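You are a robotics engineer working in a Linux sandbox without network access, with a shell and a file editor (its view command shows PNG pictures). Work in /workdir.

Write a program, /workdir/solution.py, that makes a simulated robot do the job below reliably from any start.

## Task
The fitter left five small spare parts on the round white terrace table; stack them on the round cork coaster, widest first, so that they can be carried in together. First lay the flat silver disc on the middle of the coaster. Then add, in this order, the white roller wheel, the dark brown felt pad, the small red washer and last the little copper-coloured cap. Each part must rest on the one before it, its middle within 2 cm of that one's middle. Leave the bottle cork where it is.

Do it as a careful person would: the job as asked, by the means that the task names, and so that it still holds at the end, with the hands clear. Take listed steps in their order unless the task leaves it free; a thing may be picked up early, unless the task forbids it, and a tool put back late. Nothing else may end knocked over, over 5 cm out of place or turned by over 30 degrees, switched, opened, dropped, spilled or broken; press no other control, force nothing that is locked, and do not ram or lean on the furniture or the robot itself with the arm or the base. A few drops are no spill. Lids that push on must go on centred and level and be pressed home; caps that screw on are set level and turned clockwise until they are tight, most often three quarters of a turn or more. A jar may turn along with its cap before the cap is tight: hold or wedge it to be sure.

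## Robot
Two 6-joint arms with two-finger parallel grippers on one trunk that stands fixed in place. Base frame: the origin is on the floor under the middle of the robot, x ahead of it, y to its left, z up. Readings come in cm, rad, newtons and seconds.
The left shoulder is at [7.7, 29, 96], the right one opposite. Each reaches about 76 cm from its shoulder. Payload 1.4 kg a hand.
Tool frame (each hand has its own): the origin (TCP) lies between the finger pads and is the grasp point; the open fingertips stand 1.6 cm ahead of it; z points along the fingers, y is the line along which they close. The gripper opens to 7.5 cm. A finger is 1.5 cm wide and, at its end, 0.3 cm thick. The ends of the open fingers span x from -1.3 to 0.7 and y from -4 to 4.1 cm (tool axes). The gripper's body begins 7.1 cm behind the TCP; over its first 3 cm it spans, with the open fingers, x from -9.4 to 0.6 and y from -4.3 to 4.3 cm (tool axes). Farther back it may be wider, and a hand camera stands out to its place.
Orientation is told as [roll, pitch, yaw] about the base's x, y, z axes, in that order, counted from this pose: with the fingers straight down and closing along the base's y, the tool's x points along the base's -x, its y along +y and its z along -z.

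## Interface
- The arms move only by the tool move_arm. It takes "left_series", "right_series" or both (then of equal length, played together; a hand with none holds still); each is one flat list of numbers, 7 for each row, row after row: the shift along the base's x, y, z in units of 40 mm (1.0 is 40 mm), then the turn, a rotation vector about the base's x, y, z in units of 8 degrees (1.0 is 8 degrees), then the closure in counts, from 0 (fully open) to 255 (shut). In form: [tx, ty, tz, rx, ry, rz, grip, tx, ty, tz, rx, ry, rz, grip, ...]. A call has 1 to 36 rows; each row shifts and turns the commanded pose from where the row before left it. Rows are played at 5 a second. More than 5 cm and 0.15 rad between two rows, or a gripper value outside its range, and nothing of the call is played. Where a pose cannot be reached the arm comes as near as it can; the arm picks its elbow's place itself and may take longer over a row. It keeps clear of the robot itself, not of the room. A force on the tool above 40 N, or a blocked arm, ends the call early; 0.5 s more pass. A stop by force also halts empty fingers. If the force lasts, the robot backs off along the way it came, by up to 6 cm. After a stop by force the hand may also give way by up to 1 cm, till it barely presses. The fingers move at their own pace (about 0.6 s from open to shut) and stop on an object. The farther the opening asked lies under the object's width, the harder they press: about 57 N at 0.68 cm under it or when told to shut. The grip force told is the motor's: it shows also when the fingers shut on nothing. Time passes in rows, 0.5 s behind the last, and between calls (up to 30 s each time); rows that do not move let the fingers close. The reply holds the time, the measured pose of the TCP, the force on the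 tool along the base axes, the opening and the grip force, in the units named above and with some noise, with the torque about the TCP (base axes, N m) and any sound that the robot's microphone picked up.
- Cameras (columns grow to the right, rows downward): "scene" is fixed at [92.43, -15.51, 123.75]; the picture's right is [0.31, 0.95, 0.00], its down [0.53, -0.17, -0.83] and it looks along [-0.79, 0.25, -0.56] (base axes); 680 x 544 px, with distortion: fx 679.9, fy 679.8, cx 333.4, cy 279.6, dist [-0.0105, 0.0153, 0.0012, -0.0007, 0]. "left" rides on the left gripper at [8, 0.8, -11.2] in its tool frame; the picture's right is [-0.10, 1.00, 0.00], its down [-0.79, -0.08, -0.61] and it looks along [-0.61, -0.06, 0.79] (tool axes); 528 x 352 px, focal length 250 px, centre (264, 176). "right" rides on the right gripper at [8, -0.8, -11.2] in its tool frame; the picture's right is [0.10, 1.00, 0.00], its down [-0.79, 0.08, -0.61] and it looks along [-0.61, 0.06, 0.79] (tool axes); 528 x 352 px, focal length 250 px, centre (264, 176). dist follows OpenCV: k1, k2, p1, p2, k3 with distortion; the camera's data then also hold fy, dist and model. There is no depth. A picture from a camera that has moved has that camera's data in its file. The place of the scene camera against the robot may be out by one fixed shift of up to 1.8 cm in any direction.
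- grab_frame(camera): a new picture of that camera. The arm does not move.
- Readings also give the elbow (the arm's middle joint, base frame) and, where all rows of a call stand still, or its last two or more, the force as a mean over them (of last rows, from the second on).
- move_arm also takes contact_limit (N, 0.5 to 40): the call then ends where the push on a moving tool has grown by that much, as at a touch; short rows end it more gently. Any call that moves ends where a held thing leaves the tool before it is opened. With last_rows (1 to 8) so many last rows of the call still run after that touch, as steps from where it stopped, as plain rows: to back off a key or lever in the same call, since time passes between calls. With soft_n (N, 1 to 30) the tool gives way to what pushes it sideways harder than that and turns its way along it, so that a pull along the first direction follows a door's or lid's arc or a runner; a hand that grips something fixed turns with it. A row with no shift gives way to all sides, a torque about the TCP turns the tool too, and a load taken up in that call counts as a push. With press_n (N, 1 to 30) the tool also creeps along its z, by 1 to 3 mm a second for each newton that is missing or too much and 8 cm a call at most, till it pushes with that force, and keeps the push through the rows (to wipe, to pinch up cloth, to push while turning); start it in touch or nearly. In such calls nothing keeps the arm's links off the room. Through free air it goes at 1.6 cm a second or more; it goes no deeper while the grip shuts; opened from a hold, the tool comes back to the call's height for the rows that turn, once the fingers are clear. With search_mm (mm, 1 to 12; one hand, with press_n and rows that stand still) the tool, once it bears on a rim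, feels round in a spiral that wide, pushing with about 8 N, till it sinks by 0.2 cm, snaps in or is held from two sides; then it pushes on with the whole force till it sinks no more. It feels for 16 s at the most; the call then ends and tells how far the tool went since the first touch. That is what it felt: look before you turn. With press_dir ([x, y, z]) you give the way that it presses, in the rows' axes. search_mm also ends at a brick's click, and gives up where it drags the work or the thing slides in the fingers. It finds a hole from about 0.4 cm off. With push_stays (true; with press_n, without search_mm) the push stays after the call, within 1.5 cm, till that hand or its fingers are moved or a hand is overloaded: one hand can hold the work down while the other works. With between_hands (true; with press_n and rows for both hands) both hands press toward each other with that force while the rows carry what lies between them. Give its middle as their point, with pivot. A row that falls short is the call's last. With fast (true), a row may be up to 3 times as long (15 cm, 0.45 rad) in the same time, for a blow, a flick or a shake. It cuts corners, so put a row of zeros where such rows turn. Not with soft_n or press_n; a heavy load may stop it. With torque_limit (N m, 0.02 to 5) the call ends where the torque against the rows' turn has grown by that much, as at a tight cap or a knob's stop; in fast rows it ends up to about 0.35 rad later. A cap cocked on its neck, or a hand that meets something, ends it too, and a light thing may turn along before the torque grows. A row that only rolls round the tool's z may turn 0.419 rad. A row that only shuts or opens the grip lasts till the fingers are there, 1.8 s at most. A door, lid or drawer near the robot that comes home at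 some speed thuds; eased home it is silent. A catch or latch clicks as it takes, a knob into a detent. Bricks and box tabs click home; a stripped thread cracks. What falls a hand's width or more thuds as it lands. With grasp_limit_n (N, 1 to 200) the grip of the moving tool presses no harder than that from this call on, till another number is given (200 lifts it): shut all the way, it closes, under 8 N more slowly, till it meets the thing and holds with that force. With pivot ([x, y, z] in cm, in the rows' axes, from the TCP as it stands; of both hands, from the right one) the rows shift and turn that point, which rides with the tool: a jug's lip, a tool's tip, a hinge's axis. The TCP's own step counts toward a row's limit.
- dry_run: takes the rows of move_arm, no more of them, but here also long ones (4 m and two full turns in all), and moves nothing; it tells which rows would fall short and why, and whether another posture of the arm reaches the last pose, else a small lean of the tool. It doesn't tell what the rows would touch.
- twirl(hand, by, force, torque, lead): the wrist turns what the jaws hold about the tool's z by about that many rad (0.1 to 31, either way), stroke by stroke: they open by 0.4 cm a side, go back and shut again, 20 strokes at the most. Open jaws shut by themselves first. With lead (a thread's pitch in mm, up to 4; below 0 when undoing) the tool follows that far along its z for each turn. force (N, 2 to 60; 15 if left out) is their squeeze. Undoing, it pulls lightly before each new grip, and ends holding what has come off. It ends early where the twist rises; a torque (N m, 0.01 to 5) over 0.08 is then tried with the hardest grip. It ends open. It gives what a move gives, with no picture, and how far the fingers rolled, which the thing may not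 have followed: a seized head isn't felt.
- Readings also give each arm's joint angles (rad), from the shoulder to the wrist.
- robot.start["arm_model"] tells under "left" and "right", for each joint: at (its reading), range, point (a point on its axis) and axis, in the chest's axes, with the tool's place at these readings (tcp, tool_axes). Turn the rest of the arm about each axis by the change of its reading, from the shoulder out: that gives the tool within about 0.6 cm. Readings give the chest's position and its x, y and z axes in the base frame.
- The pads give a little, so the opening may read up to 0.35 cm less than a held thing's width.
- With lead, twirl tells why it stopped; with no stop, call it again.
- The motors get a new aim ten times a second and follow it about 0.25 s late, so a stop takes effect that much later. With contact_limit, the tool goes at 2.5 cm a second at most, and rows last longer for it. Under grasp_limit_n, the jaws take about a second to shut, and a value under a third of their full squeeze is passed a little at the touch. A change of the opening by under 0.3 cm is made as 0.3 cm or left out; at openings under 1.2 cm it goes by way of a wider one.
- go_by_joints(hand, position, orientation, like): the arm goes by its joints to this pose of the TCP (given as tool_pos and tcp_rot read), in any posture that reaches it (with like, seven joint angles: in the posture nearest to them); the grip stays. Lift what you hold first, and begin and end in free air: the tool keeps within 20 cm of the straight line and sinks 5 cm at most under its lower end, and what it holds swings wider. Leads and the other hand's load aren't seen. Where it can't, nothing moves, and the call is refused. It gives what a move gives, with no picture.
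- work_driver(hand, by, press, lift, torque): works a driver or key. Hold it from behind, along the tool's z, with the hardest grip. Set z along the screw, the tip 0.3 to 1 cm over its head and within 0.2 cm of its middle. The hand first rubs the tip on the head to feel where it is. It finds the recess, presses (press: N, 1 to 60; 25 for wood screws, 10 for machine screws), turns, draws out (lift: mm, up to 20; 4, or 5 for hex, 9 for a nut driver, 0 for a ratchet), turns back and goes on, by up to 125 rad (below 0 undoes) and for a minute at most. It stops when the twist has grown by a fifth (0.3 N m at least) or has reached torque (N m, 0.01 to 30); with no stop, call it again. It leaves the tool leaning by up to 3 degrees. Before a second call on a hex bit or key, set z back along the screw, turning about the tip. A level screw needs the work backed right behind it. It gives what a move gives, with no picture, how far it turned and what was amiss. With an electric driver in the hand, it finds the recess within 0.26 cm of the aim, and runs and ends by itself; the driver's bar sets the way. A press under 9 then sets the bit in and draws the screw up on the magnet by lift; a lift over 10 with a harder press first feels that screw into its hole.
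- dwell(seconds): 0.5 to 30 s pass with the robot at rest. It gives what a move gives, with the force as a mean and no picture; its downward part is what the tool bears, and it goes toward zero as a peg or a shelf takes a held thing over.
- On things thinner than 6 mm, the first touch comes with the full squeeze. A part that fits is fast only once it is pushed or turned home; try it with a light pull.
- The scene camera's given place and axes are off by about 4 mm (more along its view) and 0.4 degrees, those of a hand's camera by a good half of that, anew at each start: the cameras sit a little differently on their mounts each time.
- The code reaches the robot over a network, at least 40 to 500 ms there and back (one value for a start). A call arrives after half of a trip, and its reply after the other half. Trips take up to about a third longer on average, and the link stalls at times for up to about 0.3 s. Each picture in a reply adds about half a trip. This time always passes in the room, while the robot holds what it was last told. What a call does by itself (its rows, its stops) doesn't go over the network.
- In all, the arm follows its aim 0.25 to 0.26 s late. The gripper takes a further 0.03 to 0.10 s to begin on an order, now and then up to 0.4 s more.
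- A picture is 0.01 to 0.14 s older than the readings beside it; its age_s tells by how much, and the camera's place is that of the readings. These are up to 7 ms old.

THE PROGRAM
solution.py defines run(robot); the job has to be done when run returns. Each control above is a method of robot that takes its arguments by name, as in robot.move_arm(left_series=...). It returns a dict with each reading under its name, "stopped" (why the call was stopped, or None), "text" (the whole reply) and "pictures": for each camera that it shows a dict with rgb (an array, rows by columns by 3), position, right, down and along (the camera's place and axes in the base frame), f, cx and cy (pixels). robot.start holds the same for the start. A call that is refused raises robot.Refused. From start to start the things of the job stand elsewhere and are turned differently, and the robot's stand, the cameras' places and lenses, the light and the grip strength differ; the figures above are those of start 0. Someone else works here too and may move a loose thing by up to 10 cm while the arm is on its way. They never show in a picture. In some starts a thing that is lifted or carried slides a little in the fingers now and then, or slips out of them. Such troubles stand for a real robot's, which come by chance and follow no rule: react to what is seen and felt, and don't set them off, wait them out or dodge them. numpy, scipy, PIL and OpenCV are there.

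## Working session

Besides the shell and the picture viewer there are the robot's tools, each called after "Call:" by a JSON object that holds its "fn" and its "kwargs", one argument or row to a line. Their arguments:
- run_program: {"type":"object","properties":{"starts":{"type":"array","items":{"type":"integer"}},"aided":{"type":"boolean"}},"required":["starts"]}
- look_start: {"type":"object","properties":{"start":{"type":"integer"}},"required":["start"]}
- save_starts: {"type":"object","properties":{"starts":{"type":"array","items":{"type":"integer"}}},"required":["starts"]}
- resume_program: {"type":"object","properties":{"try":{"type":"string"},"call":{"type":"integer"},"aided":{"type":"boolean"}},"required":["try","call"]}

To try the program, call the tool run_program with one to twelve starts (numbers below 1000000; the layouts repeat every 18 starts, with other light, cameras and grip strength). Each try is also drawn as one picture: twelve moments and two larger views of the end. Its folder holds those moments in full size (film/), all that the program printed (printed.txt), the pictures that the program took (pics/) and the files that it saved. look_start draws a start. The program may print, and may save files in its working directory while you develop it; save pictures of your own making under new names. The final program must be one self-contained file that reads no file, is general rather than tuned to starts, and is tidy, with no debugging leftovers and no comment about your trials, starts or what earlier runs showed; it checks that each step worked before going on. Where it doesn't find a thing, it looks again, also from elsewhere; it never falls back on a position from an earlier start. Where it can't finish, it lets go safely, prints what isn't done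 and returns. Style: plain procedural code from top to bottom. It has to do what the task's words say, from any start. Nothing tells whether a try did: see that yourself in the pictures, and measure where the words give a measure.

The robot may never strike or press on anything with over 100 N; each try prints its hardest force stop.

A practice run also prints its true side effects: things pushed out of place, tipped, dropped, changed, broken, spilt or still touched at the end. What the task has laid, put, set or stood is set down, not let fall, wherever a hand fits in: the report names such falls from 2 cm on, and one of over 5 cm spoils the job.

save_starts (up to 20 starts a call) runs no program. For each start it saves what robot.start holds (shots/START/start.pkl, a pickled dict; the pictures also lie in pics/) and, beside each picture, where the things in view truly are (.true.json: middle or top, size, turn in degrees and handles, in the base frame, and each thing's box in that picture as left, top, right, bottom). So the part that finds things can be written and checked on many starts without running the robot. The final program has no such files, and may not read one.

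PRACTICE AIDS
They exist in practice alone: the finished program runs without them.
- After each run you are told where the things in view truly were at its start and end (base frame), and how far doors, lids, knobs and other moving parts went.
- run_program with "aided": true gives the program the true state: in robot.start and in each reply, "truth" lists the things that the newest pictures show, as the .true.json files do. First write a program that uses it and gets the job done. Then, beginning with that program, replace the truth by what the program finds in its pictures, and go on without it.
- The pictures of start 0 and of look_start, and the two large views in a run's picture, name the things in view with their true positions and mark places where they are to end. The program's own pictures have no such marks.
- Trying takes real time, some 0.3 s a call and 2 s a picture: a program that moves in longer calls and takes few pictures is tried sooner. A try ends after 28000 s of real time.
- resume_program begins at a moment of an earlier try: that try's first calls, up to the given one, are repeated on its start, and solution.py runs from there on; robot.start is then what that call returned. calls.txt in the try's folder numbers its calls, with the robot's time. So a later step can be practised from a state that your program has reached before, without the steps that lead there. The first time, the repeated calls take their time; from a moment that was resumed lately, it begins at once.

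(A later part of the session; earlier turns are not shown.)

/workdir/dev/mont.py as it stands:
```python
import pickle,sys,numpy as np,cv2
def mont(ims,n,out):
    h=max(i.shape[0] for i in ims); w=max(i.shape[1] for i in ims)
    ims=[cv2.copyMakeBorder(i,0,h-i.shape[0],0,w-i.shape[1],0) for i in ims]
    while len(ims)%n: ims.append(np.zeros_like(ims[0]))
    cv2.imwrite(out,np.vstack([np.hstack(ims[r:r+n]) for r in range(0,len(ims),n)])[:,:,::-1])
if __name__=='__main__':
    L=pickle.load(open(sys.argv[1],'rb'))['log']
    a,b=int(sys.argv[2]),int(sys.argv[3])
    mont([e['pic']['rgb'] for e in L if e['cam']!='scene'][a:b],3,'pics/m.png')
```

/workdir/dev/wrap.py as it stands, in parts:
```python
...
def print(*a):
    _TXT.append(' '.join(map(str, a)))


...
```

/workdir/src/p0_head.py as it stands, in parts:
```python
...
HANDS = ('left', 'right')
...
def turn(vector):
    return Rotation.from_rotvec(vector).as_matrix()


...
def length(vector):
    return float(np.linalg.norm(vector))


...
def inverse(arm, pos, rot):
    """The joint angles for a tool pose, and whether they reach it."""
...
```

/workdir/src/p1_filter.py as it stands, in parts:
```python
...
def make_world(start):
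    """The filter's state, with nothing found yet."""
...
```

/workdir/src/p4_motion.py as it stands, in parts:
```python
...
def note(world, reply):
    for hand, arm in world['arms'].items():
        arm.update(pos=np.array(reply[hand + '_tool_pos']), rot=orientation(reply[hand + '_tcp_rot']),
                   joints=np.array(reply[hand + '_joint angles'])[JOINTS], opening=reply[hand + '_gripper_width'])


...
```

```bash
cd /workdir; cut -c1-215 runs/008_start2/trace.txt | sed -n '/== cap/,$p' | head -24; echo; cut -c1-215 runs/008_start15/trace.txt | sed -n '/== pad/,/== washer/p' | tail -22; python3 dev/show.py 008_start2 109,112,114,117,123,126,129,131,134,137,140 crop
```

```text
== cap: right tilt 21 swing 0 at [ 54.92 -10.06  73.59] level -0.01 tip_shift [-0.1  -0.17  0.27] (0.5s)
#115 167s r cmd [10.51 -3.84  1.16] got [10.69 -3.62  1.79] tip [54.87 -9.94] h 6.91 roll -0.2 tilt 20.9 | read z 82.34 w 7.46 F [2. 1. 0.] g 0 miss [-0.27 -0.11 -6.63]
#116   look right z 73.70 cork 0.72 cap 0.92 | h 6.94 roll -0.2 miss [-0.14 -0.11 -6.66] (0.1s)
#117 170s r cmd [-0.08 -0.19 -4.46] got [ 0.26 -0.1  -3.35] tip [ 55.06 -10.06] h 3.60 roll -0.2 tilt 21.9 | read z 79.00 w 4.77 F [-5. -1.  1.] g 0 miss [-0.4   0.07 -3.32]
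#118   look right z 73.69 coaster 0.53 cork 0.87 cap 0.92 | h 3.73 roll -0.0 miss [-0.38  0.08 -3.45] (0.1s)
#119 171s r cmd [-0.35 -0.06 -1.77] got [-0.56 -0.18 -1.86] tip [ 54.47 -10.28] h 1.87 roll 0.0 tilt 20.3 | read z 77.14 w 3.58 F [-2. -1.  2.] g 0 miss [ 0.25  0.03 -1.58]
#120 172s r cmd [ 0.21  0.11 -0.84] got [-0.02 -0.03 -1.09] tip [ 54.44 -10.31] h 0.78 roll 0.0 tilt 19.8 | read z 76.05 w 3.58 F [-11.  -4.   2.] g 0 miss [ 0.29  0.05 -0.49]
#121   look right z 73.69 coaster 0.64 cork 0.73 cap 0.91 pad 0.00 washer 0.66 | h 0.85 roll -0.1 miss [ 0.36  0.12 -0.56] (0.1s)
#122 174s r cmd [ 0.26  0.23 -0.18] got [0.63 0.37 0.07] tip [ 55.07 -10.01] h 0.92 roll -0.1 tilt 21.2 | read z 76.14 w 3.58 F [-2. -1.  1.] g 0 miss [-0.41  0.01 -0.64]
#123 175s r cmd [-0.36 -0.14 -0.22] got [-0.29 -0.17 -0.34] tip [ 54.77 -10.19] h 0.58 roll -0.1 tilt 20.7 | read z 75.80 w 3.58 F [-6. -1.  2.] g 0 miss [-0.06  0.06 -0.29]
#124   look right z 73.70 coaster 0.59 cork 0.80 cap 0.91 | h 0.58 roll -0.0 miss [-0.11  0.11 -0.3 ] (0.1s)
#125 177s r cmd [-0.14  0.06 -0.2 ] got [-0.04  0.04 -0.05] tip [ 54.8  -10.19] h 0.53 roll -0.1 tilt 20.7 | read z 75.79 w 3.58 F [-1. -1.  1.] g 0 miss [-0.09  0.06 -0.25]
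#126   look right z 73.70 coaster 0.59 cork 0.79 cap 0.92 | h 0.57 roll -0.0 miss [-0.11  0.11 -0.28] (0.1s)
#127 180s r cmd [0. 0. 0.] got [-0.18 -0.09 -0.35] tip [ 54.64 -10.32] h 0.22 roll -0.1 tilt 20.0 | read z 75.47 w 1.79 F [-5. -1.  1.] g 13 miss [0.23 0.13 0.35]
#128 181s r cmd [0.51 0.21 2.95] got [-0.07  0.05  1.3 ] tip [ 54.56 -10.27] h 1.51 roll 0.1 tilt 20.0 | read z 76.77 w 1.79 F [ 0. -0. -2.] g 13
#129 SLID? cap 0.87 [0.72 0.19 0.  ] near 0.22
#129   look right z 73.70 coaster 0.63 cork 0.90 washer 0.76 | h 1.46 roll 0.0 miss [-8.06  7.76  1.93] held 0.87 [0.72 0.19 0.  ] near 0.22 (0.1s)
#130 184s r cmd [-10.79   4.03   2.89] got [-10.35   4.12   3.5 ] tip [44.22 -6.16] h 4.92 roll -0.1 tilt 20.9 | read z 80.26 w 1.79 F [ 5.  2. -2.] g 13 miss [-0.42  0.16 -1.91]
#131   look right z 73.69 coaster 0.94 cork 0.87 disc 0.96 roller 0.82 washer 0.88 | h 5.02 roll 0.1 miss [-0.47  0.19 -2.01] held 0.84 [-0.16  0.19  0.  ] near 0.84 (0.1s)
#132 186s r cmd [-0.35 -0.26 -1.04] got [-0.33 -0.19 -0.7 ] tip [43.95 -6.36] h 4.32 roll 0.1 tilt 21.0 | read z 79.58 w 1.79 F [ 5.  3. -1.] g 13 miss [-0.07 -0.05 -1.29]
#133 188s r cmd [-0.03 -0.07 -0.69] got [ 0.05  0.04 -0.16] tip [44.   -6.32] h 4.16 roll 0.1 tilt 21.0 | read z 79.42 w 1.79 F [-2. -1.  2.] g 13 miss [-0.14 -0.06 -1.13]
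#134   look right z 73.68 coaster 0.97 cork 0.88 disc 0.95 roller 0.77 washer 0.80 | h 4.22 roll 0.1 miss [-0.15 -0.03 -1.2 ] held 0.75 [ 0.08 -0.08  0.  ] near 0.74 (0.1s)
#135 189s r cmd [-0.18  0.   -0.64] got [-0.12 -0.05 -0.65] tip [43.9  -6.39] h 3.57 roll -0.0 tilt 20.6 | read z 78.79 w 1.79 F [-2. -4.  1.] g 14 miss [-0.02  0.08 -0.55]
#136 190s r cmd [-0.06  0.05 -0.32] got [-0.1  -0.03 -0.27] tip [43.79 -6.43] h 3.30 roll -0.0 tilt 20.2 | read z 78.52 w 1.79 F [-1. -2.  2.] g 13 miss [ 0.09  0.05 -0.27]

#73   look right z 73.67 pad 0.98 cork 0.75 | h 0.91 roll -0.2 miss [-0.36 -0.   -0.92] (0.1s)
#74 126s r cmd [-0.23 -0.26 -0.5 ] got [-0.28 -0.47 -0.62] tip [39.09  4.86] h 0.28 roll -0.0 tilt 14.7 | read z 75.61 w 4.48 F [ 2.  1. -1.] g 0 miss [ 0.19  0.1  -0.29]
#75 127s r cmd [ 0.05  0.2  -0.39] got [-0.06  0.04 -0.13] tip [39.03  4.89] h 0.15 roll -0.1 tilt 14.5 | read z 75.48 w 4.48 F [-4. -4.  1.] g 0 miss [ 0.21  0.03 -0.16]
#76 129s r cmd [ 0.11  0.16 -0.26] got [ 0.06  0.07 -0.04] tip [39.08  4.96] h 0.11 roll -0.1 tilt 14.2 | read z 75.44 w 4.48 F [-5. -5.  2.] g 0 miss [ 0.13  0.03 -0.12]
#77   look right z 73.66 coaster 0.76 pad 0.97 | h 0.17 roll -0.2 miss [ 0.13  0.11 -0.17] (0.1s)
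#78 132s r cmd [0. 0. 0.] got [ 0.28  0.39 -0.02] tip [39.44  5.32] h 0.14 roll 0.2 tilt 15.4 | read z 75.45 w 2.68 F [-2. -2.  3.] g 14 miss [-0.51  0.03 -0.15]
#79 134s r cmd [0.39 0.39 2.87] got [-0.24 -0.25  0.71] tip [39.18  5.05] h 0.85 roll 0.2 tilt 14.7 | read z 76.16 w 2.68 F [ 0. -0. -2.] g 14
#80 SLID? pad 0.92 [-0.43 -0.41  0.  ] near 0.59
#80   look right z 73.65 coaster 0.79 cork 0.61 | h 0.81 roll 0.4 miss [ -1.36 -15.9    1.29] held 0.92 [-0.43 -0.41  0.  ] near 0.59 (0.1s)
#81 138s r cmd [ 10.78 -11.77   2.92] got [ 11.03 -11.38   4.42] tip [50.23 -6.25] h 5.20 roll -0.1 tilt 16.7 | read z 80.60 w 2.68 F [-10.  -5.   0.] g 14 miss [-0.47 -0.21 -2.8 ]
#82   look right z 73.68 coaster 0.97 cap 0.89 disc 0.94 roller 0.90 | h 5.23 roll -0.3 miss [-0.48 -0.3  -2.82] held 0.94 [0.1  0.02 0.  ] near 0.94 (0.1s)
#83 140s r cmd [-0.26 -0.48 -1.48] got [-0.09 -0.43 -1.47] tip [50.03 -6.62] h 3.77 roll -0.1 tilt 14.8 | read z 79.16 w 2.68 F [-6. -2. -1.] g 14 miss [-0.17  0.04 -1.39]
#84 141s r cmd [-0.17 -0.05 -0.74] got [ 0.11  0.04 -0.33] tip [50.15 -6.57] h 3.44 roll -0.1 tilt 15.0 | read z 78.83 w 2.68 F [-1. -1.  1.] g 14 miss [-0.3   0.05 -1.06]
#85   look right z 73.69 coaster 0.97 cap 0.88 disc 0.97 roller 0.79 | h 3.46 roll -0.1 miss [-0.32  0.07 -1.09] held 0.89 [-0.15 -0.02  0.  ] near 0.89 (0.1s)
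#86 143s r cmd [-0.23 -0.1  -0.56] got [-0.26 -0.15 -0.62] tip [49.91 -6.73] h 2.84 roll 0.1 tilt 14.9 | read z 78.21 w 2.68 F [-0.  1.  1.] g 14 miss [ 0.04  0.03 -0.4 ]
#87 144s r cmd [ 0.02  0.05 -0.25] got [-0.05 -0.07 -0.35] tip [49.86 -6.81] h 2.49 roll 0.0 tilt 14.5 | read z 77.86 w 2.68 F [-2. -1.  2.] g 14 miss [ 0.13  0.07 -0.06]
#88   look right z 73.70 coaster 0.97 cap 0.86 disc 0.97 roller 0.78 | h 2.53 roll 0.1 miss [ 0.12  0.05 -0.1 ] held 0.90 [-0.06  0.    0.  ] near 0.90 (0.1s)
#89 146s r cmd [0. 0. 0.] got [-0.01  0.01  0.  ] tip [49.85 -6.78] h 2.53 roll 0.1 tilt 14.5 | read z 77.87 w 3.68 F [-4. -2.  1.] g 0 miss [ 0.16  0.01 -0.08]
#90 148s r cmd [0.44 0.21 4.3 ] got [-0.18 -0.07  2.38] tip [49.65 -6.87] h 4.91 roll 0.1 tilt 14.2 | read z 80.25 w 3.68 F [ 1. -0. -2.] g 0
#91   look right z 73.69 coaster 0.97 cork 0.56 cap 0.87 disc 0.97 roller 0.78 pad 0.97 | h 4.86 roll 0.0 miss [-0.09 -0.06 -2.43] (0.1s)
** stacked disc [ 0.1  -0.26  0.1 ] roller [ 0.04 -0.    0.05] pad [-0.43 -0.33 -0.02]
== washer: right tilt 15 swing 0 at [ 39.36 -14.77  73.71] level 0.02 tip_shift [ 0.05 -0.18 -0.2 ] (0.2s)
```

View /workdir/pics/m.png

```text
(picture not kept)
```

```bash
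cd /workdir; cat > dev/c1.py <<'E'
# lag (command - reading, joint space) before each still call, and what the arm did in it
from lib import *
np.set_printoptions(precision=0,suppress=True,linewidth=200,formatter={'float':lambda x:'%4.0f'%x})
for run_ in sorted(glob.glob('runs/'+sys.argv[1]+'/log.pkl')):
    D=pickle.load(open(run_,'rb')); s=D['start']; w=make_world(s); note(w,s)
    C={h:[w['arms'][h]['pos'].copy(),w['arms'][h]['rot'].copy()] for h in HANDS}; n=0
    for k,a,r in D['log']:
        if k=='view': continue
        n+=1
        if k!='move_arm': continue
        h='left' if 'left_series' in a else 'right'; rows=np.reshape(a[h+'_series'],(-1,7)); arm=w['arms'][h]
        p0=arm['pos'].copy(); q0=inverse(arm,arm['pos'],arm['rot'])[0]
        for x in rows: C[h][0]=C[h][0]+x[:3]*4; C[h][1]=turn(np.radians(x[3:6]*8))@C[h][1]
        note(w,r); q1=inverse(arm,arm['pos'],arm['rot'])[0]; qc=inverse(arm,*C[h])[0]
        if np.abs(rows[:,:6]).max()==0:
            d=length(arm['pos']-p0)
            print(run_[5:16],n,h[0],'close' if rows[0,6]>250 else 'open ','lag',(qc-q0)*1e3,'moved',(q1-q0)*1e3,'%.2f'%d,'***' if d>.15 else '')
E
python3 dev/c1.py '00[78]*'
```

```text
007_start0/ 19 l close lag [   4   15    7   -8   -3    3] moved [   1   -0    1   -0    0    1] 0.03 
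007_start0/ 30 l open  lag [   2   12   -3  -13   -1   -1] moved [  -2   -1   -0    1   -0   -2] 0.09 
007_start0/ 48 r close lag [  -2   12    5   -5   -1   -4] moved [  -1    2   -1    2   -0   -1] 0.06 
007_start0/ 59 r open  lag [  -7   18   -7    3   -6   -3] moved [  -0   -0   -0    0   -0   -0] 0.01 
007_start0/ 74 l close lag [  -1   20    0  -28   -8    3] moved [  -0   -0    1   -8    1   -0] 0.15 
007_start0/ 85 l open  lag [   4   16  -15   -2    6   -1] moved [  -3   -1    2   -1   -2   -2] 0.11 
007_start0/ 99 l close lag [  -4   17   -2    1   -0   -7] moved [   0    1   -2    1    6    1] 0.10 
007_start0/ 110 l open  lag [   0   13   -3   -3   10    2] moved [   0   -0   12  -13    5   -1] 0.27 ***
007_start0/ 124 r close lag [  -1    7    7   -5   -2   -1] moved [   1   -1    3   -4    2   -1] 0.02 
007_start0/ 135 r open  lag [  -5   14    1   -4   -3   -2] moved [  -1    0   -0    0   -1    0] 0.03 
007_start1/ 19 r close lag [  -2   25  -11   -3    3    1] moved [  -0    2   -3    1   -2    1] 0.05 
007_start1/ 30 r open  lag [   6    9    3   -1    7    9] moved [  -1    2    0   -1    5   -1] 0.13 
007_start1/ 43 r close lag [  -0    8    2   -7    1    2] moved [  -3    2    0   -5   -0   -1] 0.13 
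007_start1/ 54 r open  lag [   2   12   -0    0   -3    1] moved [   1   -0   -0    0    2    1] 0.02 
007_start1/ 68 r close lag [   0   23    1  -20   13    3] moved [  -1   -0   -0   -1   -1   -1] 0.05 
007_start1/ 79 r open  lag [   0   13   -1    1   -2    3] moved [   1   -0    0   -0   -0    1] 0.02 
007_start1/ 93 r close lag [   4    5    5   -4    7    6] moved [   1   -0    0    0   -0    1] 0.02 
007_start1/ 104 r open  lag [   2    9    9   -8   -6    2] moved [  -1    1    0   -1   -2    1] 0.04 
007_start1/ 117 r close lag [  -1   18   -5    2   -6    0] moved [  -0    4   -1   -0   -3   -0] 0.15 ***
007_start1/ 128 r open  lag [  -0    2    4   -7   -5    1] moved [  -1    0   -1    1    0   -1] 0.04 
008_start10 19 l close lag [   5   13   12  -12    1   -2] moved [   1   -0    2   -2   -1   -1] 0.07 
008_start10 30 l open  lag [  -1   14    3  -10   -6   -7] moved [  -1    0   -2    1   -1    0] 0.03 
008_start10 48 r close lag [  -1    9    1   -3    5   -4] moved [   1    1    0   -1    8   -1] 0.10 
008_start10 59 r open  lag [  -2    8   10  -10   -4    1] moved [  -0    0   -0    0   -2   -0] 0.01 
008_start10 74 l close lag [  -2   17    1   -6   -3   -3] moved [   1    0   -0   -0   -2    2] 0.05 
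008_start10 85 l open  lag [  -0    7    1   -1   -2   -8] moved [  -1    0   -2    1    0    1] 0.05 
008_start10 102 l close lag [  -3   19    1   -9   -3   -7] moved [   1    1   -1   -2    3   -1] 0.07 
008_start10 114 l open  lag [  -2   18   -9    1    2   -1] moved [   1    8   -3    6    2    1] 0.36 ***
008_start10 129 r close lag [  -2   12    7   -7   -5   -2] moved [  -0    1   14  -15   -3   -0] 0.39 ***
008_start10 143 r open  lag [  -6   10    6   -5   -3   -6] moved [  -0   -0    4   -6   -0    0] 0.07 
008_start15 22 l close lag [  -3   19   -7   10   -0    0] moved [  -1    0   -0    0    0    1] 0.06 
008_start15 33 l open  lag [  -1    7   12   -4    2    3] moved [   2   -2    2   -0    4    4] 0.06 
008_start15 53 r close lag [  -1    3    2   -3   -2   -5] moved [   0    2   -6    3   -1   -4] 0.12 
008_start15 64 r open  lag [   3    8   10  -11    3    3] moved [   2    1    2   -4    4    2] 0.10 
008_start15 78 r close lag [  -1   15   15  -34   -4    5] moved [  -0    0    1  -21   -5    5] 0.50 ***
008_start15 89 r open  lag [  -1    5   18  -13   -1   -1] moved [   1    0   -1    1   -0   -1] 0.03 
008_start15 106 r close lag [   2   18   16  -27   -7    8] moved [  -0   -1    2   -8   -1    4] 0.11 
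008_start15 118 r open  lag [  -4    4    9   -3    1   -1] moved [  -0   -1    2    0   -0   -0] 0.04 
008_start15 132 r close lag [   4   -8   24  -21   -2   -3] moved [   1    0    2   -2    0   -3] 0.06 
008_start15 146 r open  lag [  -3    8    6  -13   -1   -3] moved [  -1    0   -0   -7   -2   -1] 0.17 ***
008_start2/ 21 l close lag [   0   24    2  -10    6    6] moved [  -0    0    1  -10   -1    3] 0.19 ***
008_start2/ 32 l open  lag [   0   14   -7    4   -4   -4] moved [   1    0   -0    0    2   -1] 0.00 
008_start2/ 52 r close lag [   3    8    9   -7    7    2] moved [  -1    2   -2    2   -0   -1] 0.04 
008_start2/ 61 r open  lag [   2   10    2   -3   -5   -2] moved [   1   -1    5   -9    0    2] 0.12 
008_start2/ 75 r close lag [   0   16   14  -26    3    2] moved [   0   -2    4   -8   -5    2] 0.15 ***
008_start2/ 87 r open  lag [   1   13    2   -5    2    2] moved [  -0    3   -2    1   -0   -0] 0.09 
008_start2/ 103 r close lag [  -1   18   -0  -24   -2   -5] moved [  -0    1   -2   -1   -5   -1] 0.11 
008_start2/ 112 r open  lag [  -5   10    4   -4    3   -3] moved [  -1    1   -0    1   -2    1] 0.05 
008_start2/ 127 r close lag [   0   22  -14    7   -2    6] moved [  -0   11   -9   12   -0   -0] 0.37 ***
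008_start2/ 139 r open  lag [   2    9   -2  -11    2   -0] moved [  -0    0   -1    0    0    1] 0.01 
008_start5/ 19 l close lag [  -0   22    4  -12    1    1] moved [   1    3   -4   -3    1   -1] 0.17 ***
008_start5/ 33 l open  lag [   2    5    5    0    4    5] moved [   2   -0    0    0    2    0] 0.09 
008_start5/ 51 r close lag [  -2    9    4  -14   -1   -0] moved [  -1    1    1   -6    1   -1] 0.11 
008_start5/ 60 r open  lag [  -0    3   11  -11   -5    1] moved [  -0    0    0   -0   -2   -0] 0.02 
008_start5/ 74 r close lag [  -2   17   16  -26    9   -3] moved [   2    1   -3   -1   -0   -0] 0.14 
008_start5/ 85 r open  lag [  -3   10    4   -5   -1   -6] moved [   0    0   -2    2    0    0] 0.05 
008_start5/ 99 r close lag [  -0   15    4  -14    2    4] moved [   2   -0    0   -3    1    5] 0.09 
008_start5/ 108 r open  lag [   0    1    7   -6    4   -3] moved [  -1    1    9   -7    0    0] 0.30 ***
008_start5/ 122 r close lag [  -3    6   19  -20   -3   -4] moved [  -0    0    8   -6   -0   -0] 0.24 ***
008_start5/ 134 r open  lag [   1    7   10  -10    5   -8] moved [   0   -0    2   -2    0    0] 0.05 
```

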